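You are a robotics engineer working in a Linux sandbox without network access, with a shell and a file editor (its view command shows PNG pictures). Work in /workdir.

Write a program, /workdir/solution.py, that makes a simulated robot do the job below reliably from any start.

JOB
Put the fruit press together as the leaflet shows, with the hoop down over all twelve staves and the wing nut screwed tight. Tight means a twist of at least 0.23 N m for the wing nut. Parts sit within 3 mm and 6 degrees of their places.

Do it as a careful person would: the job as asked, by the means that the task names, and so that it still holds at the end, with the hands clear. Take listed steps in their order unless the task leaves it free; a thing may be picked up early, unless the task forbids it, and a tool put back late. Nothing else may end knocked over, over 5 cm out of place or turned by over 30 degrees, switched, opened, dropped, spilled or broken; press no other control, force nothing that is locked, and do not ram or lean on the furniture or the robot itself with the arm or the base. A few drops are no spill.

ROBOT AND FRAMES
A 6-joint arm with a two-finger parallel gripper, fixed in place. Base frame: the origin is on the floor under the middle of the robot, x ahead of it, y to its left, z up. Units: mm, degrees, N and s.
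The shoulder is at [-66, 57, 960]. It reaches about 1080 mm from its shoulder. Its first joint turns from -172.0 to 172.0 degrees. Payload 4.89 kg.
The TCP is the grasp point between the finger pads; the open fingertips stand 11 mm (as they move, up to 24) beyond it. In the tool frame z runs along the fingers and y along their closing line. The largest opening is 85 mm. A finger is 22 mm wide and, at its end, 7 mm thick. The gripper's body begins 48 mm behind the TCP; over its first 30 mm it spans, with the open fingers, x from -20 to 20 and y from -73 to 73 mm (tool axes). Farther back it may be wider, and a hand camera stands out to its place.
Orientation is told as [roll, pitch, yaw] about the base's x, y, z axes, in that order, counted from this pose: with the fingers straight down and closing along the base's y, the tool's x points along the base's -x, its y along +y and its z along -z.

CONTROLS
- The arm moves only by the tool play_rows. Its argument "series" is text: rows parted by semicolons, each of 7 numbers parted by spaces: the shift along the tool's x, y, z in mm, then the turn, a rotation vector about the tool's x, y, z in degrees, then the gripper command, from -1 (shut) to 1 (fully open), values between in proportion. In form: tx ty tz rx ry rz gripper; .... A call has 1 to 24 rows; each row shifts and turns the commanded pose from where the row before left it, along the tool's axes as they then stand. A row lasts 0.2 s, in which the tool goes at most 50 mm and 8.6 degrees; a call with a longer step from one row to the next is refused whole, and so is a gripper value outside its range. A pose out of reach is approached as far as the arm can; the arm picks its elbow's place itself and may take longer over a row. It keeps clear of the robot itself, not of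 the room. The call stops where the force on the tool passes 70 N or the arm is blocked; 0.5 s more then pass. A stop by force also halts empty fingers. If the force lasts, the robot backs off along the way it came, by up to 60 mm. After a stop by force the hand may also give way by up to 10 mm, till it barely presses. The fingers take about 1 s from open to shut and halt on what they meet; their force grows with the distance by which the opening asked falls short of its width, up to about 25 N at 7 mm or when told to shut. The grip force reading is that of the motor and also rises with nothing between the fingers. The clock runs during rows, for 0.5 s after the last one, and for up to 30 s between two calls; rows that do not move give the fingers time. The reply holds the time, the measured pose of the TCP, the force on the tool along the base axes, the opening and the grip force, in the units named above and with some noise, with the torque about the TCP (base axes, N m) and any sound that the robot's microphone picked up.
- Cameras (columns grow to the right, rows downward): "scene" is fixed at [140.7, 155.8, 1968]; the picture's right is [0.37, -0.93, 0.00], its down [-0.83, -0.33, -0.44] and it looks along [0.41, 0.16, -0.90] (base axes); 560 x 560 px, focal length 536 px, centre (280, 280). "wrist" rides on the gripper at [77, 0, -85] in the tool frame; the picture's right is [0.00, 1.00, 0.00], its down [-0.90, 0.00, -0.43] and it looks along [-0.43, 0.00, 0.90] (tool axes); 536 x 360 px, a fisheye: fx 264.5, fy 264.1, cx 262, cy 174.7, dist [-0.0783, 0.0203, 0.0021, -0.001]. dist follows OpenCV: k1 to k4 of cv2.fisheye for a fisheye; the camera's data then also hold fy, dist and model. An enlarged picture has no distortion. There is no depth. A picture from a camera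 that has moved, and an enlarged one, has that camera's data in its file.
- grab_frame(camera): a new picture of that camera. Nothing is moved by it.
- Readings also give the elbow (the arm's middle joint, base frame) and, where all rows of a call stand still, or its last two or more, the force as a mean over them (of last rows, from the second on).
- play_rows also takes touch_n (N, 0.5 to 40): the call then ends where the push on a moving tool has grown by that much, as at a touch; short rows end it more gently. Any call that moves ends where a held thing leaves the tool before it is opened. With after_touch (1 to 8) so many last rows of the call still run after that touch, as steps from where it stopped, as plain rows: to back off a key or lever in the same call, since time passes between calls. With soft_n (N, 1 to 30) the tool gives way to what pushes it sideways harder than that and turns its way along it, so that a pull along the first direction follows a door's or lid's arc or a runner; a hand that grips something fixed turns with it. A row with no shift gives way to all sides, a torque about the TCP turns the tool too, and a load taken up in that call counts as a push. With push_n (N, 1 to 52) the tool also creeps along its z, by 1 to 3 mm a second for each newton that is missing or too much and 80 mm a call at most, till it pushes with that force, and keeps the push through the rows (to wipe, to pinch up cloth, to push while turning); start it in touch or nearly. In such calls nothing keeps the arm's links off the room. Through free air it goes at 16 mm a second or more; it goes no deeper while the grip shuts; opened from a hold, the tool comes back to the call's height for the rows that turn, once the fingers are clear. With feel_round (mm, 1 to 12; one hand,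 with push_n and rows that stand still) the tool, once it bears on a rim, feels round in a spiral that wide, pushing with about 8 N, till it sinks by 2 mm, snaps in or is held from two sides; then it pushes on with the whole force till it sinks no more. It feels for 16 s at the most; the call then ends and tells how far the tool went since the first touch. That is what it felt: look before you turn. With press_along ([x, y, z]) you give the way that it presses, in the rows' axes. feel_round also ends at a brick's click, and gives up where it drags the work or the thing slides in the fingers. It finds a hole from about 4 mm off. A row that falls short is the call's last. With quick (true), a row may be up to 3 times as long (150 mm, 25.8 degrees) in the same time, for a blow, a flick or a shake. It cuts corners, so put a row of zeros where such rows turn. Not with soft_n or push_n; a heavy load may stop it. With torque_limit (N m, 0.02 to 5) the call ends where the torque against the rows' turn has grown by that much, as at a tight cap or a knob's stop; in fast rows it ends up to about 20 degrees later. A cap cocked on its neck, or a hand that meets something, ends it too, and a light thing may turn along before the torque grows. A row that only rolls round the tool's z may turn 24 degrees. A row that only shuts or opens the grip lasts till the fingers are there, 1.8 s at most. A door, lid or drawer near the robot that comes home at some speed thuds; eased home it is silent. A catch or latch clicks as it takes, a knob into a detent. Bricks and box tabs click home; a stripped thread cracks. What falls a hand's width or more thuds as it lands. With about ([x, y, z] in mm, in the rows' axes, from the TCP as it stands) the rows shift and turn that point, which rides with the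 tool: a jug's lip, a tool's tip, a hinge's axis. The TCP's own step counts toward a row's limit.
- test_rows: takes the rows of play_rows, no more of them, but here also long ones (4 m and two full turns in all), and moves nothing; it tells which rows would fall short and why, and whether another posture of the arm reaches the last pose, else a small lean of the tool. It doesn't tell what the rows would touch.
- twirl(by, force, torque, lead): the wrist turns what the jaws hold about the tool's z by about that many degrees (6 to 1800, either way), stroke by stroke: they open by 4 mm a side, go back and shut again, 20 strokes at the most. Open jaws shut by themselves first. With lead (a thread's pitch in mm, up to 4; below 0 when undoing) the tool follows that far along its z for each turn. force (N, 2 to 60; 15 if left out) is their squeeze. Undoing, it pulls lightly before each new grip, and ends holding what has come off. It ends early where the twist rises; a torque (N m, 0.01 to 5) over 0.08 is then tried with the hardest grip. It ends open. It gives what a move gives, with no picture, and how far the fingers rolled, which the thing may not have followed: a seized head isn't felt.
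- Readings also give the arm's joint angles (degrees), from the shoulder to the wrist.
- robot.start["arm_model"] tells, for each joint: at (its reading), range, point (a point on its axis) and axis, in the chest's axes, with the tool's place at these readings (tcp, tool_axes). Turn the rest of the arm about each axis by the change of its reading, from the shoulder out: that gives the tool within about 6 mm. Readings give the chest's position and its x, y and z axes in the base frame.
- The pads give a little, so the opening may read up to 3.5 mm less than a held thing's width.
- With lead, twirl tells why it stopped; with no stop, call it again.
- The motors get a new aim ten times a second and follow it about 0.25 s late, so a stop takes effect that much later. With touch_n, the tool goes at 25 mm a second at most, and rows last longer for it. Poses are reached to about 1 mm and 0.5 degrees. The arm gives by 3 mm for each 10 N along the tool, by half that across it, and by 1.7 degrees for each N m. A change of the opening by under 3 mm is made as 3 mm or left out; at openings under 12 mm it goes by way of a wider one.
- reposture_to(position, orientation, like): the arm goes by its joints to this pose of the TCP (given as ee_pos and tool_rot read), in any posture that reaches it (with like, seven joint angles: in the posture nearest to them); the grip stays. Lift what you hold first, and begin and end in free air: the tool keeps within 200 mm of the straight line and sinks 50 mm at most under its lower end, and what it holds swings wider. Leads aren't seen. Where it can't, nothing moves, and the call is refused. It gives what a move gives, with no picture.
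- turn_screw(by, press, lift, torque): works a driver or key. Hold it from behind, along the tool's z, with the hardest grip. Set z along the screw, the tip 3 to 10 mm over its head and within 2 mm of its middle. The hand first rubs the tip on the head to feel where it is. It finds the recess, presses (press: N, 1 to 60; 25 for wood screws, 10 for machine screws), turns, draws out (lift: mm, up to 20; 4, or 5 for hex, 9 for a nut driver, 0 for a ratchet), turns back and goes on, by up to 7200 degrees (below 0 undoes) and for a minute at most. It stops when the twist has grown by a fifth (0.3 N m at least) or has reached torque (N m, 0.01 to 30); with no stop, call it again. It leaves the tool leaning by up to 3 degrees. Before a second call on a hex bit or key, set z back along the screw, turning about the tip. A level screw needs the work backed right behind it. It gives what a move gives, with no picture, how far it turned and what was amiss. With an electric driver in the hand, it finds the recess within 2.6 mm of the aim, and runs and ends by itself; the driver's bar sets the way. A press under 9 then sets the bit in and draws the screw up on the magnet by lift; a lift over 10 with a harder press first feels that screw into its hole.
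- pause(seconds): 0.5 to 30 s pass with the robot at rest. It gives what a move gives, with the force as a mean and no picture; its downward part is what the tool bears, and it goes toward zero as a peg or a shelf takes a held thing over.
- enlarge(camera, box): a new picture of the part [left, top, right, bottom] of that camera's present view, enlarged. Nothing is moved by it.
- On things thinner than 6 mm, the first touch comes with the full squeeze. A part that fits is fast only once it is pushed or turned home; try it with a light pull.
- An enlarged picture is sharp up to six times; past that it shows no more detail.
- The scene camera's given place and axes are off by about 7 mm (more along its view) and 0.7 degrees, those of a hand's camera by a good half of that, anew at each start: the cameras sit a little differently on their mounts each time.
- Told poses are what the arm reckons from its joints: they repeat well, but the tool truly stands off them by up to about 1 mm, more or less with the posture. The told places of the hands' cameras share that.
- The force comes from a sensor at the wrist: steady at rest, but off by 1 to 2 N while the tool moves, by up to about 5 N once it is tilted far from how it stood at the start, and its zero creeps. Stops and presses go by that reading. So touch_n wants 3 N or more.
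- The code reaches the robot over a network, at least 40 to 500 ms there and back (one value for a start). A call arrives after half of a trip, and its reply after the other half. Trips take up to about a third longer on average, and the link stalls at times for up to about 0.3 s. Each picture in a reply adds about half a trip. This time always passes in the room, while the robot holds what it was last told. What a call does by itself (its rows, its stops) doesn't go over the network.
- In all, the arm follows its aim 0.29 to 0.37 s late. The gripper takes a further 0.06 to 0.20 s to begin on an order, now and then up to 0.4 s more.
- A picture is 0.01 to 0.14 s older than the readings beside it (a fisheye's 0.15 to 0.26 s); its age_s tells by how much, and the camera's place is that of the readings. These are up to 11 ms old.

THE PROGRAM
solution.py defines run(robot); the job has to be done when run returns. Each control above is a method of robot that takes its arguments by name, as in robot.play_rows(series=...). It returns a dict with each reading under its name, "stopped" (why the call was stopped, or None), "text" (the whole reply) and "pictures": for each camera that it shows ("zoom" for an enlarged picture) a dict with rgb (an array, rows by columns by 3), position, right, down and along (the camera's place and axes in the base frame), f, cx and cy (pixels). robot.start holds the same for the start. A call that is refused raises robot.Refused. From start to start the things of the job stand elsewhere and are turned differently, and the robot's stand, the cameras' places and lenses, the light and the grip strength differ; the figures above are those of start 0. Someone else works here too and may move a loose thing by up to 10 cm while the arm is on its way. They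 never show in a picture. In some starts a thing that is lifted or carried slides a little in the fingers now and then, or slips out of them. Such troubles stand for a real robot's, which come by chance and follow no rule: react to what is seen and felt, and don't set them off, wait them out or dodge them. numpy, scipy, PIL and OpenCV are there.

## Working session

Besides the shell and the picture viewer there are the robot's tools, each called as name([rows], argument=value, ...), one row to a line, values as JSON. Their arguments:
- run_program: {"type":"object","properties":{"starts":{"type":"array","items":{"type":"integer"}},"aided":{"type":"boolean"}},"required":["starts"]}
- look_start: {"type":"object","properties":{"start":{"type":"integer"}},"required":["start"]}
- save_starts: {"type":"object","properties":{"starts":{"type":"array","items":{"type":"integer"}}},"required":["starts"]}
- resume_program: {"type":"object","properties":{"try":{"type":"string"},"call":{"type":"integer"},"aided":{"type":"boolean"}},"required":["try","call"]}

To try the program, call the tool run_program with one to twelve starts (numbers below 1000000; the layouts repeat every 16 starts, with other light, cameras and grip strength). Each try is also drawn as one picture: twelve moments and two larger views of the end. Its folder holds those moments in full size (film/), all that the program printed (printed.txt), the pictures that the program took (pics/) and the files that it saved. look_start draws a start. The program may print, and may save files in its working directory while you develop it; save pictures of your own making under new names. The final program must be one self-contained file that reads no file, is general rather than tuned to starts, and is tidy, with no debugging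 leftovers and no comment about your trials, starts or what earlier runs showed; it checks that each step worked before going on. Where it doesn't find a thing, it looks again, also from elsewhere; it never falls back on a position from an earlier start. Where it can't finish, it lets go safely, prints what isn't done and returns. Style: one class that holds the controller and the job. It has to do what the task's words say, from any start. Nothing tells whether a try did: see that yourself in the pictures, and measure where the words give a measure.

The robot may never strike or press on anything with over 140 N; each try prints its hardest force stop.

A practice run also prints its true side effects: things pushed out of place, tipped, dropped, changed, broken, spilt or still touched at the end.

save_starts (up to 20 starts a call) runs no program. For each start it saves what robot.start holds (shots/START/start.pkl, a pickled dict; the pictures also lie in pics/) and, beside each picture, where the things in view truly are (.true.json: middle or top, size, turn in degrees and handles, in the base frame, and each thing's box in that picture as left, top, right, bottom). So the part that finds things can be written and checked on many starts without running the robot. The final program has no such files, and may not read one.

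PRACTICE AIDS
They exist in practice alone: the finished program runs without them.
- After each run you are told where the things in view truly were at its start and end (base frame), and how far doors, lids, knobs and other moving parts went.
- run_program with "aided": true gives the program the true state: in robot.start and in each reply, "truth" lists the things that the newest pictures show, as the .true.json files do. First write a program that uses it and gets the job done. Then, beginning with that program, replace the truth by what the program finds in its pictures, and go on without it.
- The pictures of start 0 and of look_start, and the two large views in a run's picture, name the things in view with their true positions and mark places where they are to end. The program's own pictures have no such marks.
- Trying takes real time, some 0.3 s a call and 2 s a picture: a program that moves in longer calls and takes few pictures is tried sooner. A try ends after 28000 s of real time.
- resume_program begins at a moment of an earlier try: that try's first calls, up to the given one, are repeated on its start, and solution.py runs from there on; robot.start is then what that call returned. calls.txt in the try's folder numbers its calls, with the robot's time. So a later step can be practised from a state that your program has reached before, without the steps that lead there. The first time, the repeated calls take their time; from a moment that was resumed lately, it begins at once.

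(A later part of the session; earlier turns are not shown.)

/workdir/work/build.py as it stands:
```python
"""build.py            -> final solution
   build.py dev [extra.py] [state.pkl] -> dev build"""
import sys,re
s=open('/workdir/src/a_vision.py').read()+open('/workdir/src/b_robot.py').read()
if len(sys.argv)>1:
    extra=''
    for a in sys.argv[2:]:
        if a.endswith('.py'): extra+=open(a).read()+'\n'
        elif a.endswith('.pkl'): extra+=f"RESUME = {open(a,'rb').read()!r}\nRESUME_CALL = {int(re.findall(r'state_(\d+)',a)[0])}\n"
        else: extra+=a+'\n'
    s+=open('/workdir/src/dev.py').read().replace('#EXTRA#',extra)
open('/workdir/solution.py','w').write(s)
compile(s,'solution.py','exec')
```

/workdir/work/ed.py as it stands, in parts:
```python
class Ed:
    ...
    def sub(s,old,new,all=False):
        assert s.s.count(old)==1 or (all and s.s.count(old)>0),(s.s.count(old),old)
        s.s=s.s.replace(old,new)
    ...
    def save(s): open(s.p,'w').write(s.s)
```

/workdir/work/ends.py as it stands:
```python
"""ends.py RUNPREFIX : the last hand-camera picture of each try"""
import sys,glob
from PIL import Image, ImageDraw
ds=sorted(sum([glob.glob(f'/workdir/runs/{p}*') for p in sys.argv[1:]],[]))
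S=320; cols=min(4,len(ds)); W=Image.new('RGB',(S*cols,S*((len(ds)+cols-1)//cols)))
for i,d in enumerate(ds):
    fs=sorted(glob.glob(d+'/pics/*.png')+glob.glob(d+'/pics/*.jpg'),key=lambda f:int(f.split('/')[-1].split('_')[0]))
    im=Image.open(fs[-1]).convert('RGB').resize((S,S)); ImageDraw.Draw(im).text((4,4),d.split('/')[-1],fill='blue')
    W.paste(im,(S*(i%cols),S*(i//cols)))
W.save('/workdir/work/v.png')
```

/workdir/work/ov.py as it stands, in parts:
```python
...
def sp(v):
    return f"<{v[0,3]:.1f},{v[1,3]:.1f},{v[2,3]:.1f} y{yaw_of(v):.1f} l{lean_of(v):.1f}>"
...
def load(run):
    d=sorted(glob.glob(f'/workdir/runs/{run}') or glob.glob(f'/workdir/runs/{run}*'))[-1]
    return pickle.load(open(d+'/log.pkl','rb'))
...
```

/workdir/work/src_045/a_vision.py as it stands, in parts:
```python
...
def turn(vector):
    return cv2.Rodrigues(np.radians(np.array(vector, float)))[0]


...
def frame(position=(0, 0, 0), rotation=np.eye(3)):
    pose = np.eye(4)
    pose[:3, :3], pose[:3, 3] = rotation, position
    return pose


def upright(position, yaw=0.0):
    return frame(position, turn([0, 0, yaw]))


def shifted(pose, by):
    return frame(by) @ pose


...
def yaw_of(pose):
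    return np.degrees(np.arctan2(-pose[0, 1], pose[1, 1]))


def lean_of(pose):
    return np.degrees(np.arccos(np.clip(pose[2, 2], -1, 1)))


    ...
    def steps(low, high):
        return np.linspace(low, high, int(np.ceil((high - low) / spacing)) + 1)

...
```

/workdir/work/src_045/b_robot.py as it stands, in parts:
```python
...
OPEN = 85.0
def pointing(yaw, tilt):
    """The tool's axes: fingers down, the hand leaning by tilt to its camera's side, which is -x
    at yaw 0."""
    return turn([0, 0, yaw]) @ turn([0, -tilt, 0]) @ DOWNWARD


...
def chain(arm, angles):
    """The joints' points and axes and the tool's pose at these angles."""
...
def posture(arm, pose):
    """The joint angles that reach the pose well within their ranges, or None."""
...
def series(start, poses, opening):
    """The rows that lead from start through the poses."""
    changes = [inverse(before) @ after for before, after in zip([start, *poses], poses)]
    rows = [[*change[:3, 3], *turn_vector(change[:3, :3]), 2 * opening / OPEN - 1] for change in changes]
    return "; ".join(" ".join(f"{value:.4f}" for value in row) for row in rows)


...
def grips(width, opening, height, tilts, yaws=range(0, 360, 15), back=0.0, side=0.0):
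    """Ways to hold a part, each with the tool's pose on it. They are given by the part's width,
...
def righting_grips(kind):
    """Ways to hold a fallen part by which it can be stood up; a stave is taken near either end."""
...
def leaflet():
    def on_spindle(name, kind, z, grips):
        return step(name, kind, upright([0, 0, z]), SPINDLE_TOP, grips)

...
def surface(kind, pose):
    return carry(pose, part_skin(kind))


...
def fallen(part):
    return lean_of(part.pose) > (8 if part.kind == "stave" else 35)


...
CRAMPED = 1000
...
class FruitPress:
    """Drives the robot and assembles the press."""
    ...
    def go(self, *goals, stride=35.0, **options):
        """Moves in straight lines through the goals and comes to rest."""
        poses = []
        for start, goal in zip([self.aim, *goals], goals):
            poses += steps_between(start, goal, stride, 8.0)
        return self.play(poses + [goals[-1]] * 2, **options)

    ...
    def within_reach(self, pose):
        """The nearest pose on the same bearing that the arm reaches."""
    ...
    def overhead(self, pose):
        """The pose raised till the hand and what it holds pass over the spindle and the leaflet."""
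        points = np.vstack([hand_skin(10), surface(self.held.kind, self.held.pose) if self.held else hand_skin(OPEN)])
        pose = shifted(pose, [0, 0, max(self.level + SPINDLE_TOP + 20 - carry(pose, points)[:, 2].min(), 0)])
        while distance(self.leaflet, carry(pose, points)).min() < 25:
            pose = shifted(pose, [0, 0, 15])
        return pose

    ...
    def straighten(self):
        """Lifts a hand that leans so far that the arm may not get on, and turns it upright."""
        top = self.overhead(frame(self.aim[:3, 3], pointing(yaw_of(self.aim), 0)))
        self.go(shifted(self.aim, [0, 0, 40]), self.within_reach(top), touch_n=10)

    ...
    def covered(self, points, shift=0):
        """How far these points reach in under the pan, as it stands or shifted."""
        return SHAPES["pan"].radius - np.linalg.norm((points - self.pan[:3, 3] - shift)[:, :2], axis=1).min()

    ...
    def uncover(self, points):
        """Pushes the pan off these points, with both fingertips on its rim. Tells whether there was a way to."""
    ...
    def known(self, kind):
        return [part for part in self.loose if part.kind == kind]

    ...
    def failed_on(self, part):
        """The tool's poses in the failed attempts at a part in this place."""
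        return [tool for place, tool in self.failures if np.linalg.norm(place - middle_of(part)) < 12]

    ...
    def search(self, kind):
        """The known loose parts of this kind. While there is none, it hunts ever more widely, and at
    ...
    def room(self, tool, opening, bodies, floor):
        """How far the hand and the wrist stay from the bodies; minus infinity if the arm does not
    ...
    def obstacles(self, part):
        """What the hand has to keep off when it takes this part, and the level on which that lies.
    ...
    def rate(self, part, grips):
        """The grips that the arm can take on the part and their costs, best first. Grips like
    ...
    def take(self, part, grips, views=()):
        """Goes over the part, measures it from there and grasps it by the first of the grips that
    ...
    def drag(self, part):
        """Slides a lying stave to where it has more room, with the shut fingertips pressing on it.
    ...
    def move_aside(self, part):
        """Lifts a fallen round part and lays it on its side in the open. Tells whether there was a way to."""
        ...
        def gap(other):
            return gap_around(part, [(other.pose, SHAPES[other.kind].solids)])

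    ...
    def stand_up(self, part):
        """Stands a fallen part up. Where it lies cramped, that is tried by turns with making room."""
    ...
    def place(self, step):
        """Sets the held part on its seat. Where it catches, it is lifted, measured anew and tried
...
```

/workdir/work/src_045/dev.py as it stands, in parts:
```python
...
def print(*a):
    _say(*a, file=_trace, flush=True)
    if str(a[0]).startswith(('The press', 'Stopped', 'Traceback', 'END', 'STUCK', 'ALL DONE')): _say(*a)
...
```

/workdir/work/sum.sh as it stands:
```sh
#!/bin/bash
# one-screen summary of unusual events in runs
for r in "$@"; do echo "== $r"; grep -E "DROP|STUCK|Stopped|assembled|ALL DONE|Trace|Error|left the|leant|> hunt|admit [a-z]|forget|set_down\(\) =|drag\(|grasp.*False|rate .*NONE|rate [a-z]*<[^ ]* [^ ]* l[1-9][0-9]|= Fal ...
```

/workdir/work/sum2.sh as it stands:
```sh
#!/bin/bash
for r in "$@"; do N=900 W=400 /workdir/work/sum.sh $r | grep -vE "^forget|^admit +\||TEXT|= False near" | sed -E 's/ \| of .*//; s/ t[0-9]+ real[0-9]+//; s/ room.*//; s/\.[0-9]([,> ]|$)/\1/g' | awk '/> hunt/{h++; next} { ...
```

```bash
cd /workdir; cat work/sv2.py
```

```text
"""sv2.py COLS SIZE run:call|run:vN ... : pictures (first one at or after a call) with what the program believed next"""
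from ov import *
ims=[]; cache={}
for a in sys.argv[3:]:
    run,c=a.split(':'); L=cache.setdefault(run,None) or load(run); cache[run]=L
    raw=c.endswith('r'); c=c.rstrip('r')
    i=int(c[1:]) if c[0]=='v' else next(k for k,l in enumerate(L) if l['call']>=int(c))
    l=L[i]; v=view(l); n=L[min(i+1,len(L)-1)]
    items=[] if raw else [(k,p) for k,p in n['loose'] if lean_of(p)>2]
    if l['held'] and n['held'] and not raw: items+=[(n['held'][0],l['tool']@n['held'][1])]
    im=cv2.resize(overlay(v,items,1.5),(int(sys.argv[2]),)*2,interpolation=cv2.INTER_AREA); cv2.putText(im,f"{run[-3:]} v{i} #{l['call']}",(5,18),0,.6,(0,0,255),2); ims.append(im)
mont(ims,'/workdir/work/v.png',int(sys.argv[1]))
```

```bash
cd /workdir/work; python sv2.py 3 420 046_start529:v133 046_start529:v134 046_start529:v138 046_start529:v139 046_start529:v141 046_start529:v142; ls ../runs/046_start529/film | head -20; ls ../runs/046_start529/*.pkl | tail -5;  ls ../runs/046_start515/*.pkl
```

```text
00_0s.png
01_103s.png
02_226s.png
03_363s.png
04_706s.png
05_1077s.png
06_1496s.png
07_2088s.png
08_2882s.png
09_3390s.png
10_4007s.png
11_4464s.png
../runs/046_start529/state_0546.pkl
../runs/046_start529/state_0556.pkl
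../runs/046_start529/state_0591.pkl
../runs/046_start529/state_0603.pkl
../runs/046_start529/state_0613.pkl
../runs/046_start515/log.pkl
../runs/046_start515/state_0039.pkl
../runs/046_start515/state_0050.pkl
```

View /workdir/work/v.png

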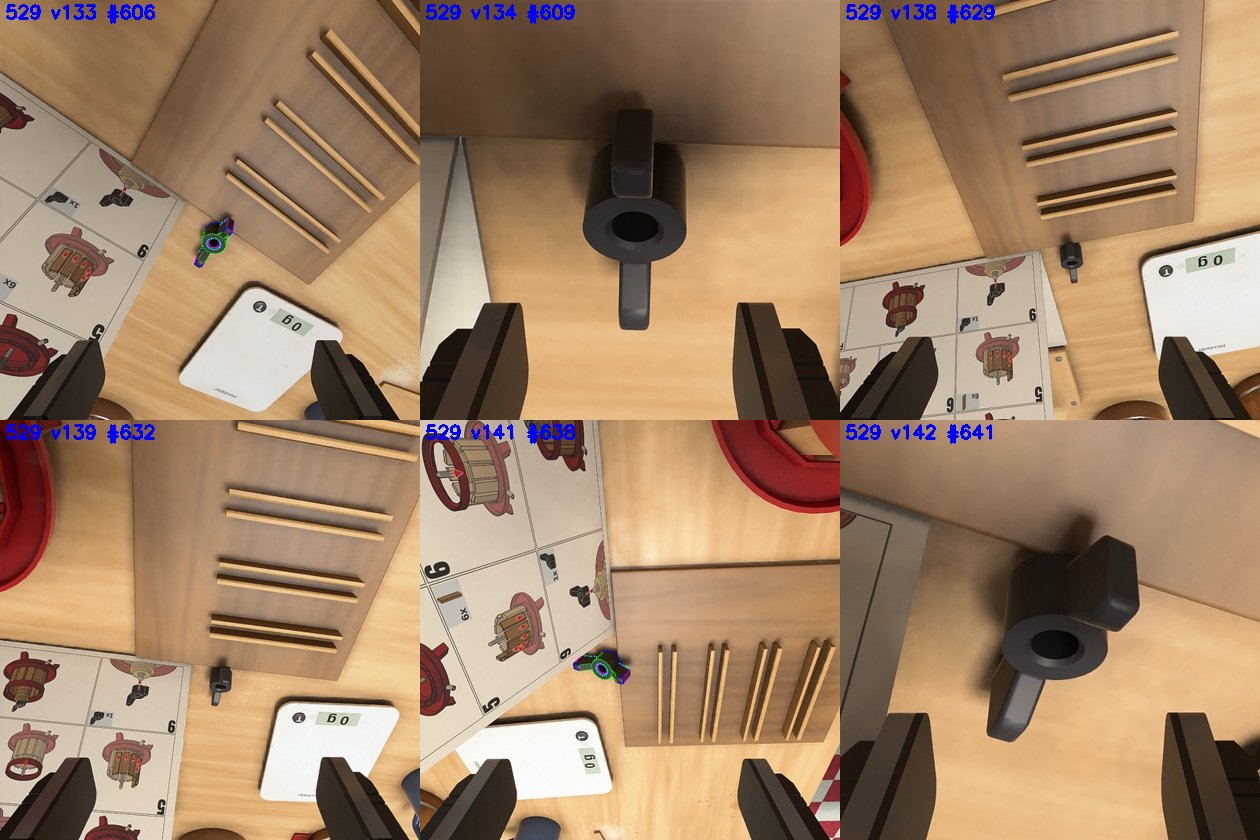

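```bash
cd /workdir/work; cat ov.py | head -40; cat > t515.py <<'E'
import sys,pickle,numpy as np
src=open('/workdir/src/a_vision.py').read()+open('/workdir/src/b_robot.py').read()
exec(src)
np.set_printoptions(suppress=True,precision=1,linewidth=200)
for run,st in (('046_start515','state_0050'),):
    d=FruitPress.__new__(FruitPress); d.__dict__.update(pickle.load(open(f'../runs/{run}/{st}.pkl','rb'))); d.steps=leaflet()
    print('angles',d.angles,'tool',d.tool[:3,3],yaw_of(d.tool),lean_of(d.tool),'chest',d.arm.chest[:3,3])
    pts,ax,t=chain(d.arm,d.angles); print(pts); print(ax)
    top=d.overhead(d.aim); print('overhead',top[:3,3],'within',d.within_reach(top)[:3,3])
    for z in range(0,220,20):
        p=shifted(d.aim,[0,0,z]); a=posture(d.arm,p); print(z,a, None if a is None else chain(d.arm,a)[0][2:].ravel())
E
python t515.py; ls ../runs/046_start531/state_00[0-5]*; sed -n 11,20p ../runs/046_start531/trace.txt | cut -c1-200; grep -n "rate strainer" ../runs/043_start515/trace.txt | cut -c1-200
```

```text
import sys,pickle,time,glob; sys.path.insert(0,'/workdir/work')
from mont import mont
exec(open('/workdir/src/a_vision.py').read()+open('/workdir/src/b_robot.py').read())
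np.set_printoptions(suppress=True,precision=1,linewidth=200)
def sp(v):
    return f"<{v[0,3]:.1f},{v[1,3]:.1f},{v[2,3]:.1f} y{yaw_of(v):.1f} l{lean_of(v):.1f}>"
def overlay(v,items,scale=2,others=()):
    im=cv2.resize(v.rgb,None,fx=scale,fy=scale,interpolation=cv2.INTER_CUBIC).copy()
    for kind,pose in items:
        pts,d,g=outline(v,kind,pose,others)
        if not len(pts): continue
        px=project(v,carry(pose,pts))
        for (x,y),gg in zip(px,g):
            cv2.circle(im,(int(round((x+.5)*scale-.5)),int(round((y+.5)*scale-.5))),1,[(0,255,0),(0,255,255),(255,0,255),(0,0,255)][gg%4],-1)
    return im
def load(run):
    d=sorted(glob.glob(f'/workdir/runs/{run}') or glob.glob(f'/workdir/runs/{run}*'))[-1]
    return pickle.load(open(d+'/log.pkl','rb'))
def view(l,mount=None):
    t=l['told']
    return make_view(dict(rgb=cv2.imdecode(l['png'],1),position=t[:3,3],right=t[:3,0],down=t[:3,1],along=t[:3,2],f=l['f'],cx=l['centre'][0],cy=l['centre'][1]),l['mount'] if mount is None else np.array(mount,float),[(l['tool'],hand_solids(round(l['width'])))])
angles [ 35.2 -17.4 141.6 132.4 129.4  77.3] tool [335.4 170.4 974.9] -44.93545419299302 139.79989673422313 chest [  0.2  -0.2 959.9]
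[[  60.2   -0.2  959.9]
 [ -19.4  112.6  959.9]
 [ -47.7  -67.8 1365.4]
 [ 217.3  119.2 1145.1]
 [ 144.1  222.9 1145.1]
 [ 270.5  234.5 1082.9]]
[[ 0.   0.   1. ]
 [-0.6  0.8  0. ]
 [-0.6  0.8  0. ]
 [ 0.6 -0.8  0. ]
 [-0.8 -0.6 -0.1]
 [ 0.5 -0.5 -0.8]]
overhead [ 335.1  170.1 1166.7] within [ 373.4  193.8 1166.7]
0 [ 35.2 -17.5 141.5 132.1 129.3  77.3] [ -48.4  -68.2 1365.2  217.3  119.2 1146.1  144.1  223.  1146.1  270.4  234.6 1083.7]
20 [ 35.2 -19.8 139.3 127.7 129.3  77.3] [ -61.3  -77.4 1359.8  217.4  119.2 1166.5  144.2  223.  1166.5  270.5  234.6 1104. ]
40 None None
60 None None
80 None None
100 None None
120 None None
140 None None
160 None None
180 None None
200 None None
../runs/046_start531/state_0040.pkl
../runs/046_start531/state_0051.pkl
#40 find_rack([view6,view7,view8,view9,view10,view11,..]) = <455.4,655.9,908.2 y-0.0 l0.0>
  admit washer<310.1,691.1,908.3 y-0.0 l0.0>s0.68 block<480.7,525.1,908.4 y-0.0 l0.0>s0.62 hoop<523.4,28.7,907.8 y-0.0 l0.0>s0.62 block<477.7,166.8,908.2 y-0.0 l0.0>s0.58 block<546.6,155.7,908.2 y-0.0
#40 t61 real415 > fit_in(strainer disc)
      #42 trued [ 0.1 -1.1  1.2] [-0.1  0.   0.1] -> [-0.7 -0.   0.1]
      #44 track_pan(view13) = True  pan<466.9,350.3,898.3 y-179.8 l0.0> s[0.52]
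    #44 review(strainer<343.7,162.3,908.5 y-0.0 l0.0>s0.52) = view13
    #44 rate strainer<343.7,162.3,908.5 y-0.0 l0.0>s0.52 n12 cost 8 w24 o44 <336.2,169.7,939.5 y-45.0 l40.0> room 23.1 0.2s
    remeasure strainer <343.7,162.3,908.5 y-0.0 l0.0> -> <343.5,162.0,908.4 y-0.0 l0.0> = True near 0.69 view14
    #51 grasp(strainer<343.5,162.0,908.4 y-0.0 l0.0>s0.52,ns) = True w22.0
  #51 pick(strainer disc,[ns,ns,ns,ns,ns,ns,..]) = None
15:    #42 rate strainer<342.6,162.7,909.5 y-0.0 l0.0>s0.46 n12 cost 8 w24 o44 <335.2,170.2,940.6 y-45.0 l40.0> room 23.1 0.1s
```

View /workdir/runs/046_start515/film.png

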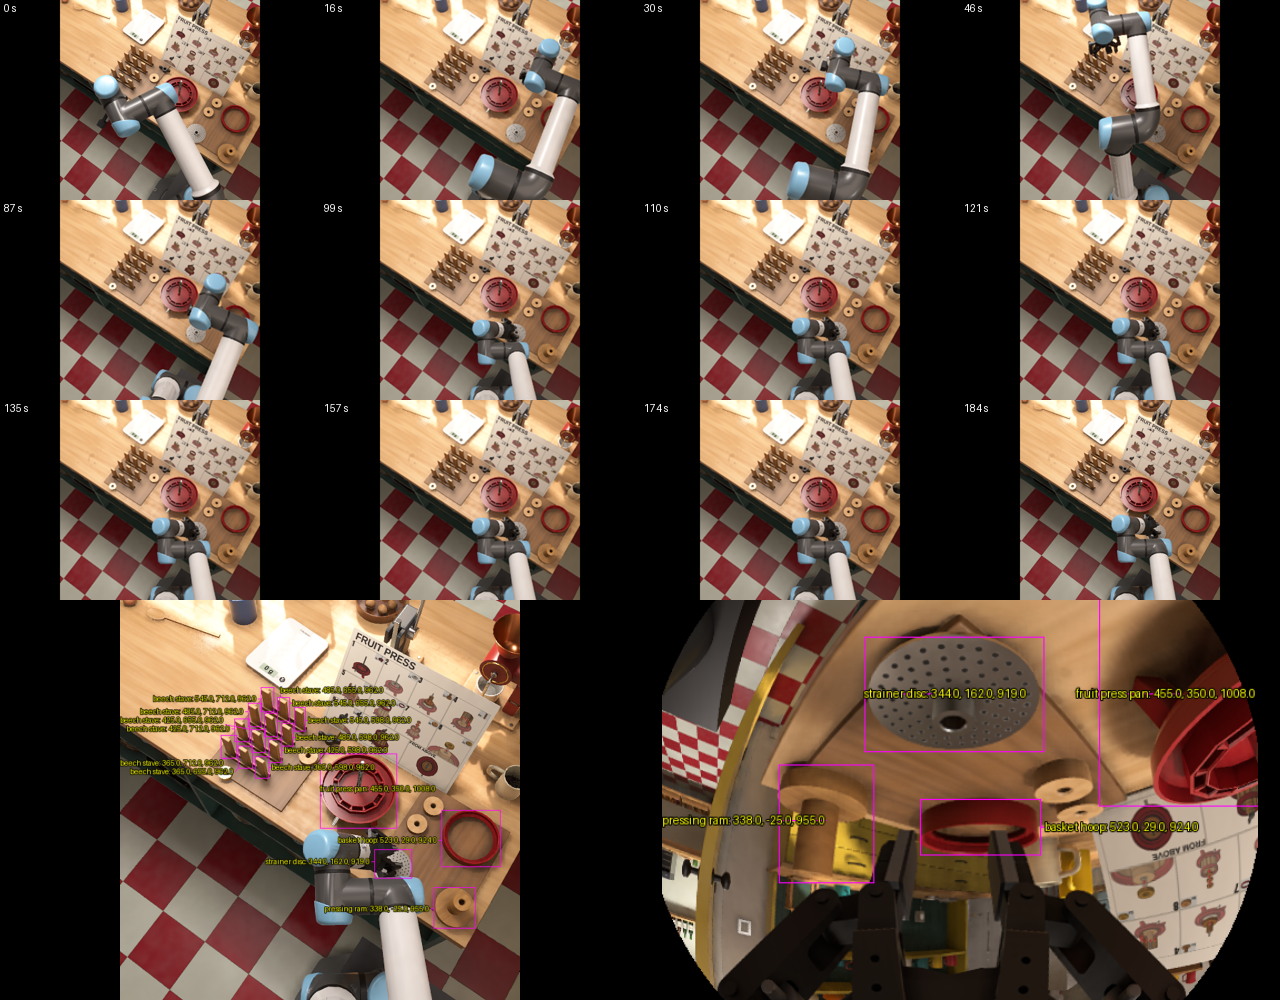

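```bash
cd /workdir; for s in 514 524 525 526 527 528 530 531 532 533; do N=16 W=170 work/sum2.sh 046_start$s | grep -v "spin(\|The press\|END real"; done 2>&1 | cut -c1-170; cd work; python ends.py 046
```

```text
== 046_start514
(1 hunts) admit hoop<513,60,908 y-0 l0>s0.80
#626 twist(0.03,145.21) = True Mz0.57 <516,349,1129 y-54 l0>
== 046_start524
(1 hunts) admit strainer<507,14,908 y-0 l0>s0.57
#305 play_rows stopped=stopped in row 2: the held thing left the tool; the commanded pose is now the measured one {}
#316 locate(stave 9) = None
(1 hunts) admit stave<645,497,907 y90 l0>s0.59
#650 twist(0.00,140.96) = True Mz0.47 <530,256,1129 y-33 l0>
== 046_start525
#606 twist(-0.01,187.09) = True Mz0.48 <383,210,1128 y19 l0>
== 046_start526
#602 twist(-0.02,149.06) = True Mz0.49 <508,185,1130 y-38 l0>
== 046_start527
#499 rate nut<609,460,902 y46 l24>s0.58 n12 cost 1072 w28 o44 <613,460,934 y19 l3>
#505 grasp(nut<609,460,904 y46 l24>s0.58,ns) = False w44
(1 hunts) admit nut<609,460,903 y46 l24>s0.58
#518 rate nut<609,460,903 y46 l24>s0.58 n12 cost 1260 w28 o44 <613,460,935 y20 l3>
#623 twist(0.04,194.63) = True Mz0.52 <474,214,1129 y11 l0>
== 046_start528
#616 twist(-0.01,148.40) = True Mz0.47 <620,253,1129 y-34 l0>
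== 046_start530
#405 play_rows stopped=stopped in row 3: the held thing left the tool; the commanded pose is now the measured one {}
#416 locate(block 1) = None
(1 hunts) admit block<534,200,909 y-0 l0>s0.74
#623 twist(0.02,128.56) = True Mz0.48 <516,350,1130 y-29 l0>
== 046_start531
#603 twist(0.00,141.67) = True Mz0.46 <466,350,1128 y-54 l0>
== 046_start532
#406 play_rows stopped=stopped in row 6: the held thing left the tool; the commanded pose is now the measured one {}
#417 locate(block 1) = None
(1 hunts) admit block<514,107,909 y-0 l0>s0.68
#462 play_rows stopped=stopped in row 3: the held thing left the tool; the commanded pose is now the measured one {}
#464 grasp(block<614,118,910 y-0 l0>s0.68,ns) = False w70
(1 hunts) admit block<614,118,910 y-0 l0>s0.67
#505 rate block<549,728,903 y0 l11>s0.42 n19 cost 4 w54 o70 <549,732,928 y90 l13>
#659 twist(0.05,148.97) = True Mz0.54 <504,303,1130 y-49 l0>
== 046_start533
#594 twist(0.01,161.70) = True Mz0.48 <405,245,1130 y-4 l0>
```

View /workdir/work/v.png

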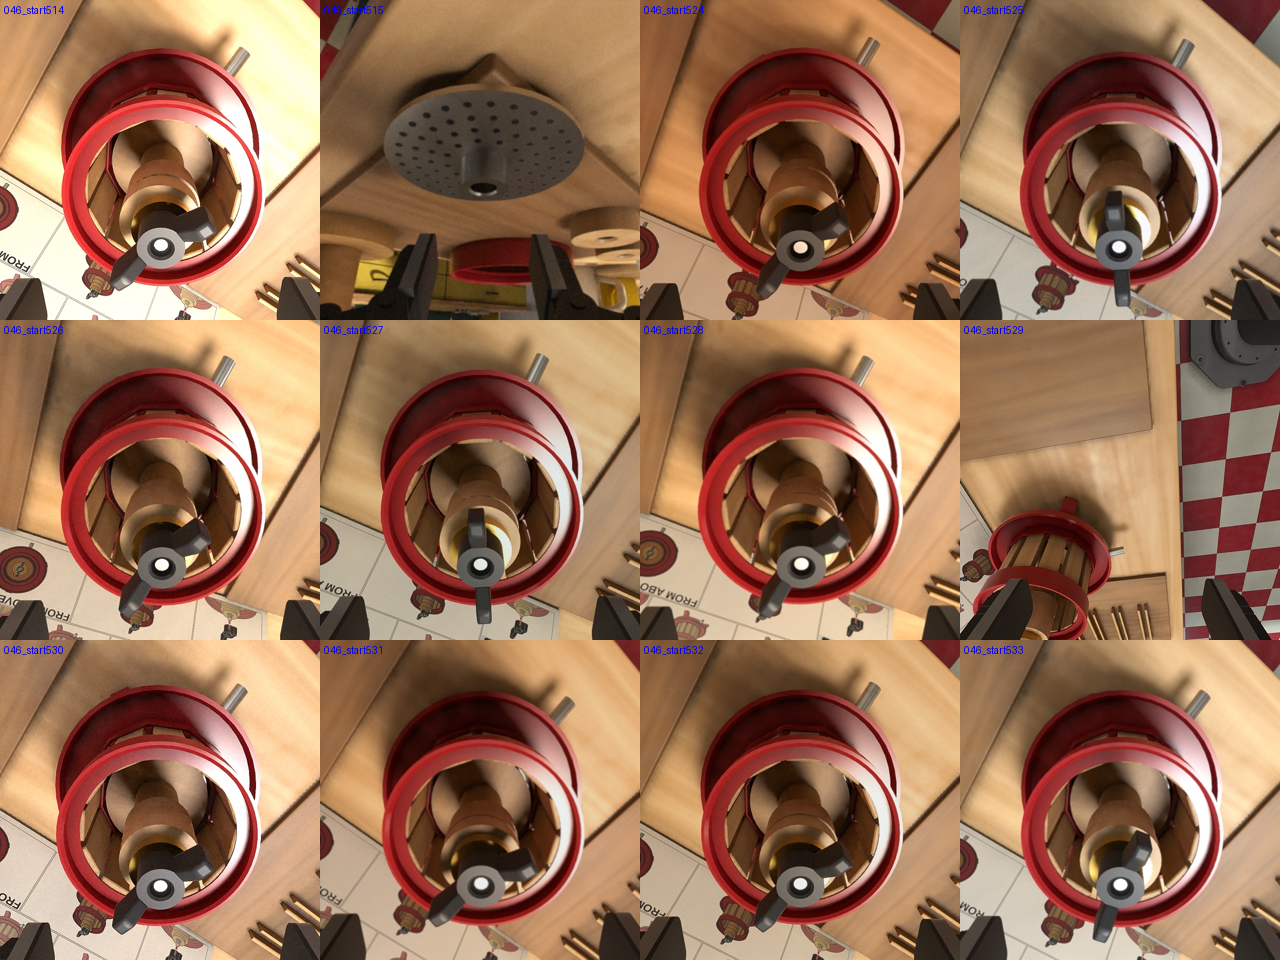

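```bash
cd /workdir/work; cat > tnut.py <<'E'
from ov import *
import re
def state(path):
    d=FruitPress.__new__(FruitPress); d.__dict__.update(pickle.load(open(path,'rb'))); d.steps=leaflet(); d.seated=d.steps[:len(d.seated)]; return d
def best(d,part,g):
    r=d.rate(part,g)
    if not r: return 'none'
    gr=r[0][1]; goal=part.pose@gr.pose
    return f"n{len(r):3d} c{r[0][0]:5.0f} room{d.room(goal,gr.opening,*d.obstacles(part)):5.1f} y{yaw_of(gr.pose):4.0f} t{180-lean_of(gr.pose):3.0f} lean{180-lean_of(goal):3.0f}"
Y=(0,28,152,180,208,332)
if __name__=='__main__':
  for run in sorted(glob.glob('../runs/04[36]_start5*')):
    m=re.search(r'#(\d+) t\d+ real\d+ > fit_in\(wing nut\)',open(run+'/trace.txt').read())
    if not m: continue
    d=state(f'{run}/state_{int(m[1]):04d}.pkl'); k=d.known('nut')
    if not k: continue
    p=k[0]
    print(run[-12:],int(run[-3:])%16,sp(p.pose),'|',best(d,p,d.steps[-1].grips),'|',best(d,p,grips(28,44,4,(0,8,15,25,35,45),Y)),'|',best(d,p,righting_grips('nut')))
    if run.endswith('529'):
        p.pose=frame([764.1,503.6,904.3],turn([0,25.5,0])@turn([0,0,-3.6])); p.stray=True
        print('   slipped',sp(p.pose),'|',best(d,p,d.steps[-1].grips),'|',best(d,p,grips(28,44,4,(0,8,15,25,35,45),Y)),'|',best(d,p,grips(28,44,4,(55,65),Y)),'|',best(d,p,righting_grips('nut')), d.leaflet[0][0][:3,3])
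E
python tnut.py
```

```text
043_start512 0 <684.3,427.8,908.6 y-0.1 l0.0> | n 20 c    8 room 15.3 y  28 t  0 lean  0 | n 27 c    8 room 15.3 y  28 t  0 lean  0 | n 38 c    8 room 18.8 y  95 t 35 lean 35
043_start513 1 <767.2,513.8,903.6 y2.0 l14.2> | n  3 c   48 room  2.7 y  -0 t 25 lean 11 | n  9 c   43 room  5.3 y  -0 t 45 lean 31 | n 22 c 1138 room-25.5 y  90 t 35 lean 36
043_start517 5 <517.5,687.8,899.1 y54.5 l0.0> | n 16 c   32 room  8.4 y  -0 t 25 lean 25 | n 22 c   32 room  8.4 y  -0 t 25 lean 25 | n 48 c   27 room 11.7 y -95 t 35 lean 35
043_start518 6 <634.8,529.0,911.0 y-0.1 l0.0> | n 19 c    1 room 17.8 y  28 t  0 lean  0 | n 27 c    1 room 17.8 y  28 t  0 lean  0 | n 27 c    8 room 23.2 y 100 t 35 lean 35
043_start519 7 <480.5,389.4,908.6 y135.0 l0.0> | n 24 c    5 room 21.8 y -28 t  0 lean  0 | n 36 c    5 room 21.8 y -28 t  0 lean  0 | n 31 c   46 room  4.3 y -85 t 35 lean 35
043_start520 8 <635.3,478.8,909.5 y0.4 l0.0> | n 20 c    3 room 17.0 y  28 t  0 lean  0 | n 28 c    3 room 17.0 y  28 t  0 lean  0 | n 37 c    8 room 17.9 y  95 t 35 lean 35
043_start521 9 <741.9,577.1,898.5 y89.5 l0.0> | n  7 c 1091 room-11.2 y -28 t 15 lean 15 | n 13 c 1091 room-11.2 y -28 t 15 lean 15 | n 24 c   47 room  4.4 y-100 t 35 lean 35
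043_start522 10 <534.5,426.3,908.1 y0.3 l0.0> | n 20 c    0 room 18.8 y  28 t  0 lean  0 | n 29 c    0 room 18.8 y  28 t  0 lean  0 | n 50 c    8 room 18.0 y  95 t 35 lean 35
043_start523 11 <596.0,513.6,908.8 y34.5 l0.0> | n 20 c    0 room 25.9 y  -0 t  0 lean  0 | n 26 c    0 room 25.9 y  -0 t  0 lean  0 | n 50 c    8 room 19.9 y -80 t 35 lean 35
046_start514 2 <617.8,781.0,899.1 y164.1 l0.0> | n  1 c 1067 room -3.0 y-152 t 25 lean 25 | n  3 c 1067 room -3.0 y-152 t 25 lean 25 | n 21 c   53 room  2.1 y-100 t 35 lean 35
046_start524 12 <635.0,427.1,908.4 y0.4 l0.0> | n 20 c    0 room 18.5 y  28 t  0 lean  0 | n 28 c    0 room 18.5 y  28 t  0 lean  0 | n 47 c    8 room 19.8 y  95 t 35 lean 35
046_start525 13 <541.3,504.1,907.8 y62.2 l0.0> | n 20 c   35 room  6.7 y -28 t  8 lean  8 | n 28 c   35 room  6.7 y -28 t  8 lean  8 | n 50 c   35 room  8.5 y -80 t 35 lean 35
046_start526 14 <625.5,514.7,909.4 y93.3 l0.0> | n 23 c   64 room -0.8 y-152 t 25 lean 25 | n 31 c   64 room -0.8 y-152 t 25 lean 25 | n 23 c   17 room 14.0 y -90 t 35 lean 35
046_start527 15 <609.7,461.0,903.8 y46.2 l25.1> | n 12 c 1073 room -6.2 y -28 t 25 lean  4 | n 18 c 1067 room -3.9 y -28 t 35 lean 11 | n 28 c   31 room  9.8 y -80 t 45 lean 31
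046_start528 0 <685.6,428.2,908.7 y0.3 l0.0> | n 20 c    7 room 15.8 y  28 t  0 lean  0 | n 27 c    7 room 15.8 y  28 t  0 lean  0 | n 38 c    8 room 18.0 y  95 t 35 lean 35
046_start529 1 <767.8,514.2,902.5 y1.5 l14.1> | n  3 c   49 room  2.4 y  -0 t 25 lean 11 | n  9 c   43 room  4.9 y  -0 t 35 lean 21 | n 22 c 1139 room-25.9 y  90 t 35 lean 36
   slipped <764.1,503.6,904.3 y-3.3 l25.5> | n  1 c 1405 room-15.8 y  28 t 25 lean 10 | n  5 c   50 room  2.6 y  -0 t 45 lean 20 | n  6 c   38 room  7.7 y -28 t 55 lean 35 | n 11 c 2226 room-49.3 y  80 t 35 lean 37 [753.7 255.2 899.1]
046_start530 2 <617.3,782.4,899.3 y164.5 l0.0> | n  1 c 1068 room -3.2 y-152 t 25 lean 25 | n  3 c 1068 room -3.2 y-152 t 25 lean 25 | n 21 c   54 room  1.8 y-100 t 35 lean 35
046_start531 3 <560.1,504.8,908.2 y98.7 l0.0> | n 24 c    7 room 18.5 y-152 t 15 lean 15 | n 35 c    7 room 18.5 y-152 t 15 lean 15 | n 30 c 1190 room-43.9 y -80 t 35 lean 35
046_start532 4 <593.0,469.4,910.0 y137.9 l0.0> | n 24 c    3 room 22.3 y-152 t  0 lean  0 | n 36 c    3 room 22.3 y-152 t  0 lean  0 | n 17 c 1063 room -1.3 y -80 t 35 lean 35
046_start533 5 <516.9,689.3,898.9 y54.6 l0.0> | n 16 c   35 room  7.3 y  -0 t 15 lean 15 | n 22 c   35 room  7.3 y  -0 t 15 lean 15 | n 48 c   29 room 11.1 y -95 t 35 lean 35
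```

```bash
cd /workdir/work; cat ed.py; cat > e1.py <<'E'
from ed import Ed
e=Ed()
e.sub('''    steps.append(on_spindle("wing nut", "nut", 199, grips(28, 44, 4, (0, 8, 15, 25), (0, 28, 152, 180, 208, 332))))
''','''    steps.append(on_spindle("wing nut", "nut", 199,
                            grips(28, 44, 4, (0, 8, 15, 25, 35, 45), (0, 28, 152, 180, 208, 332))))
''')
e.sub('''    def route(self, goal, *onward):''','''    def can_follow(self, poses):
        return "would fall short" not in self.robot.test_rows(series=series(self.aim, poses, OPEN))

    def route(self, goal, *onward):''')
e.sub('''            if "would fall short" not in self.robot.test_rows(series=series(self.aim, [*way, *onward], OPEN)):
''','''            if self.can_follow([*way, *onward]):
''')
e.sub('''        for number, plan in enumerate(islice(plans, 24)):
''','''        if not self.can_follow([self.within_reach(self.overhead(self.aim))]):
            self.straighten()
        for number, plan in enumerate(islice(plans, 24)):
''')
e.sub('''        """Lifts a hand that leans so far that the arm may not get on, and turns it upright."""
        top = self.overhead(frame(self.aim[:3, 3], pointing(yaw_of(self.aim), 0)))
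        self.go(shifted(self.aim, [0, 0, 40]), self.within_reach(top), touch_n=10)
''','''        """Lifts the hand over everything and turns it upright; a leaning one may keep the arm from getting on."""
        top = self.within_reach(self.overhead(frame(self.aim[:3, 3], pointing(yaw_of(self.aim), 0))))
        ways = [[shifted(self.aim, [0, 0, z]), top] for z in (40, 20, 0)]
        self.go(*next(filter(self.can_follow, ways), ways[0]), touch_n=10)
''')
e.sub('''        """Stands a fallen part up. Where it lies cramped, that is tried by turns with making room."""''',
'''        """Stands a part up on a free place. Where it lies cramped, that is tried by turns with making room."""''')
e.sub('''            if fallen(part):
                self.stand_up(part)
            elif self.take(part, [grip for _, grip in self.rate(part, grips)], views):
                return
''','''            options = [] if fallen(part) else self.rate(part, grips)
            if not options or (options[0][0] > CRAMPED and failures % 3):
                self.stand_up(part)
            elif self.take(part, [grip for _, grip in options], views):
                return
''')
e.sub('''            points = surface(part.kind, part.pose)
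            trapped = points[:, 2].max() < self.level + 32 and self.covered(points) > -1
            if trapped and (not fallen(part) or len(self.failed_on(part)) % 3 == 2) and self.uncover(points):
''','''            points, failures = surface(part.kind, part.pose), len(self.failed_on(part))
            trapped = points[:, 2].max() < self.level + 32 and self.covered(points) > -1
            if trapped and (not fallen(part) or failures % 3 == 2) and self.uncover(points):
''')
e.sub('''        self.go(shifted(self.overhead(self.aim), [0, 0, 30]))
''','''        self.straighten()
''')
e.save()
E
python e1.py; cd ..; awk 'length>120' src/b_robot.py; python work/build.py dev runs/046_start529/state_0603.pkl
```

```text
class Ed:
    def __init__(s,p='/workdir/src/b_robot.py'): s.p=p; s.s=open(p).read()
    def sub(s,old,new,all=False):
        assert s.s.count(old)==1 or (all and s.s.count(old)>0),(s.s.count(old),old)
        s.s=s.s.replace(old,new)
    def between(s,a,b,new):
        i=s.s.index(a); j=s.s.index(b,i+1) if b else len(s.s)
        s.s=s.s[:i]+new+s.s[j:]
    def save(s): open(s.p,'w').write(s.s)
```

```bash
cd /workdir/work; cat > e2.py <<'E'
from ed import Ed
e=Ed()
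e.sub('''        """Takes away the standing part that is nearest to a fallen one, or else moves that one.
        Tells whether there was a way to."""''','''        """Takes away the standing part that is nearest to this one, or else moves this one if it has fallen.
        Tells whether there was a way to."""''')
e.sub('''        near = [other for other in self.loose if not other.stray and gap(other) < 30]
        if not near:
            return self.drag(part) if part.kind == "stave" else self.move_aside(part)
''','''        near = [other for other in self.loose if other is not part and not other.stray and gap(other) < 30]
        if not near:
            return fallen(part) and (self.drag(part) if part.kind == "stave" else self.move_aside(part))
''')
e.save()
E
python e2.py; cd ..; awk 'length>120' src/b_robot.py; python work/build.py dev runs/046_start515/state_0039.pkl 'MAIN = lambda d: [d.fit_in(s) for s in d.steps[:2]]'; echo ok
```

```text
ok
```

resume_program(try="046_start515", call=39)

```text
start 515: the program ran to its end; ended at 157 s after 59 calls; force stops 0; side effects: none; picture: runs/047_start515/film.png
truly, at the start (base frame, mm): fruit press pan middle [455.0, 350.0, 1008.0], turned -90.0 degrees; beech stave middle [365.0, 712.0, 962.0], turned -90.0 degrees; beech stave middle [365.0, 655.0, 962.0], turned -90.0 degrees; beech stave middle [365.0, 598.0, 962.0], turned -90.0 degrees; beech stave middle [425.0, 712.0, 962.0], turned -90.0 degrees; beech stave middle [425.0, 655.0, 962.0], turned -90.0 degrees; beech stave middle [425.0, 598.0, 962.0], turned -90.0 degrees; beech stave middle [485.0, 712.0, 962.0], turned -90.0 degrees; beech stave middle [485.0, 655.0, 962.0], turned -90.0 degrees; beech stave middle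 [485.0, 598.0, 962.0], turned -90.0 degrees; beech stave middle [545.0, 712.0, 962.0], turned -90.0 degrees; beech stave middle [545.0, 655.0, 962.0], turned -90.0 degrees; beech stave middle [545.0, 598.0, 962.0], turned -90.0 degrees; strainer disc middle [343.0, 162.0, 919.0], turned -157.0 degrees; pressing ram middle [338.0, -25.0, 955.0], turned -19.0 degrees; basket hoop middle [523.0, 29.0, 924.0], turned -90.0 degrees
truly, at the end (base frame, mm): fruit press pan middle [455.0, 350.0, 1008.0], turned -90.0 degrees; beech stave middle [365.0, 712.0, 962.0], turned -90.0 degrees; beech stave middle [365.0, 655.0, 962.0], turned -90.0 degrees; beech stave middle [365.0, 598.0, 962.0], turned -90.0 degrees; beech stave middle [425.0, 712.0, 962.0], turned -90.0 degrees; beech stave middle [425.0, 655.0, 962.0], turned -90.0 degrees; beech stave middle [425.0, 598.0, 962.0], turned -90.0 degrees; beech stave middle [485.0, 712.0, 962.0], turned -90.0 degrees; beech stave middle [485.0, 655.0, 962.0], turned -90.0 degrees; beech stave middle [485.0, 598.0, 962.0], turned -90.0 degrees; beech stave middle [545.0, 712.0, 962.0], turned -90.0 degrees; beech stave middle [545.0, 655.0, 962.0], turned -90.0 degrees; beech stave middle [545.0, 598.0, 962.0], turned -90.0 degrees; strainer disc middle [466.0, 349.0, 951.0], turned -82.0 degrees; pressing ram middle [467.0, 349.0, 990.0], turned 66.0 degrees; basket hoop middle [523.0, 29.0, 924.0], turned -90.0 degrees
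END real 114.95168471336365 sim 156.6 calls 98 pics 10 min j1 -29.8
```

```bash
cd /workdir; cut -c1-200 runs/047_start515/trace.txt | head -30; python work/build.py dev runs/046_start529/state_0603.pkl
```

```text
#40 t0 real1 > fit_in(strainer disc)
      #41 can_follow([<401.2,742.7,1179.7 y65.4 l12.0>]) = True
      #42 can_follow([<401.2,742.7,1179.7 y65.4 l12.0>,<454.0,635.2,1206.8 y59.3 l8.7>,<478.5,523.1,1222.9 y53.3 l5.4>,<476.2,414.0,1226.8 y47.4 l2.2>,<450.3,314.8,1217.9 y41.6 l1.6>,<405.9,230.9,1196
      #44 track_pan(view0) = True  pan<465.2,350.9,899.0 y-179.3 l0.0> s[0.48]
    #44 review(strainer<342.5,162.7,909.4 y-0.0 l0.0>s0.46) = view0
    #44 rate strainer<342.5,162.7,909.4 y-0.0 l0.0>s0.46 n12 cost 8 w24 o44 <335.1,170.1,940.4 y-45.0 l40.0> room 23.1 0.1s
    #45 can_follow([<349.4,165.7,1161.2 y29.9 l8.0>]) = True
    #46 can_follow([<349.4,165.7,1161.2 y29.9 l8.0>,<354.8,165.5,1162.5 y16.2 l11.0>,<361.3,168.2,1163.3 y0.6 l17.5>,<367.4,174.0,1164.7 y-16.5 l24.8>,<371.8,182.7,1164.2 y-32.4 l32.4>,<373.3,193.8,11
    remeasure strainer <342.5,162.7,909.4 y-0.0 l0.0> -> <342.4,162.7,908.9 y-0.0 l0.0> = True near 0.60 view1
    #52 grasp(strainer<342.4,162.7,908.9 y-0.0 l0.0>s0.46,ns) = True w22.0
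  #52 pick(strainer disc,[ns,ns,ns,ns,ns,ns,..]) = None
      SHORT would fall short: row 1 (row 1: the arm would meet the robot's body; short by 91.0 mm and 0.0 degrees; another
      #53 can_follow([<373.2,193.8,1168.1 y-45.0 l40.0>]) = False
      SHORT would fall short: row 2 (row 2: the arm would meet the robot's body; short by 185.0 mm and 40.0 degrees; anoth
        #54 can_follow([<335.0,170.1,1015.4 y-45.0 l40.0>,<335.0,170.1,1199.3 y-45.0 l0.0>]) = False
        #55 can_follow([<335.0,170.1,995.4 y-45.0 l40.0>,<335.0,170.1,1199.3 y-45.0 l0.0>]) = True
      #56 straighten() = None
      #57 can_follow([<335.0,170.1,1199.3 y-45.0 l0.0>,<400.1,221.7,1194.0 y-19.3 l13.2>,<441.6,282.5,1183.7 y7.1 l26.5>,<456.7,345.9,1172.9 y30.7 l39.7>,<456.7,345.9,1172.9 y30.7 l39.7>,<456.7,345.9,
    #58 bring(strainer disc) = 255.00
    #59 measure_held() = None s[0.64,0.38,0.07] moved<1.0,0.3,0.2 y-0.0 l0.1>[-0.1 -0.1  0. ] w22.0
    #60 track_pan(view3) = True  pan<465.3,350.1,899.0 y-179.9 l0.0> s[0.56]
      #62 t100 play{'touch_n': 5} n16 ok=False <457.0,343.8,973.1 y30.3 l39.5> err[ 0.1 -0.4 14.9][ 0.3 -0.1  0.1] F[0.2 1.3 0.6] M[-0.14 -0.03 -0.06] w22.0
    #62 lower(strainer disc,255.00,[0. 0.]) = True gap-0.1
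  #62 place(strainer disc) = True
    #65 can_follow([<457.0,343.8,1161.3 y30.3 l39.5>]) = True
    #66 can_follow([<457.0,343.8,1161.3 y30.3 l39.5>,<466.8,346.7,1168.2 y33.2 l27.0>,<463.4,343.5,1180.8 y36.9 l14.5>,<448.5,334.8,1200.1 y40.9 l2.0>,<448.5,334.8,1200.1 y40.9 l2.0>]) = True
    #69 track_pan(view4) = True  pan<465.5,350.6,899.3 y180.0 l0.0> s[0.58]
  #69 locate(strainer disc) = strainer<465.4,349.3,943.9 y180.0 l0.0>s0.50 s0.50 rel<0.2,1.3,2.6 y0.0 l0.0>
#69 fit_in(strainer disc) = <465.4,349.3,943.9 y180.0 l0.0>
#69 t109 real59 > fit_in(ram)
```

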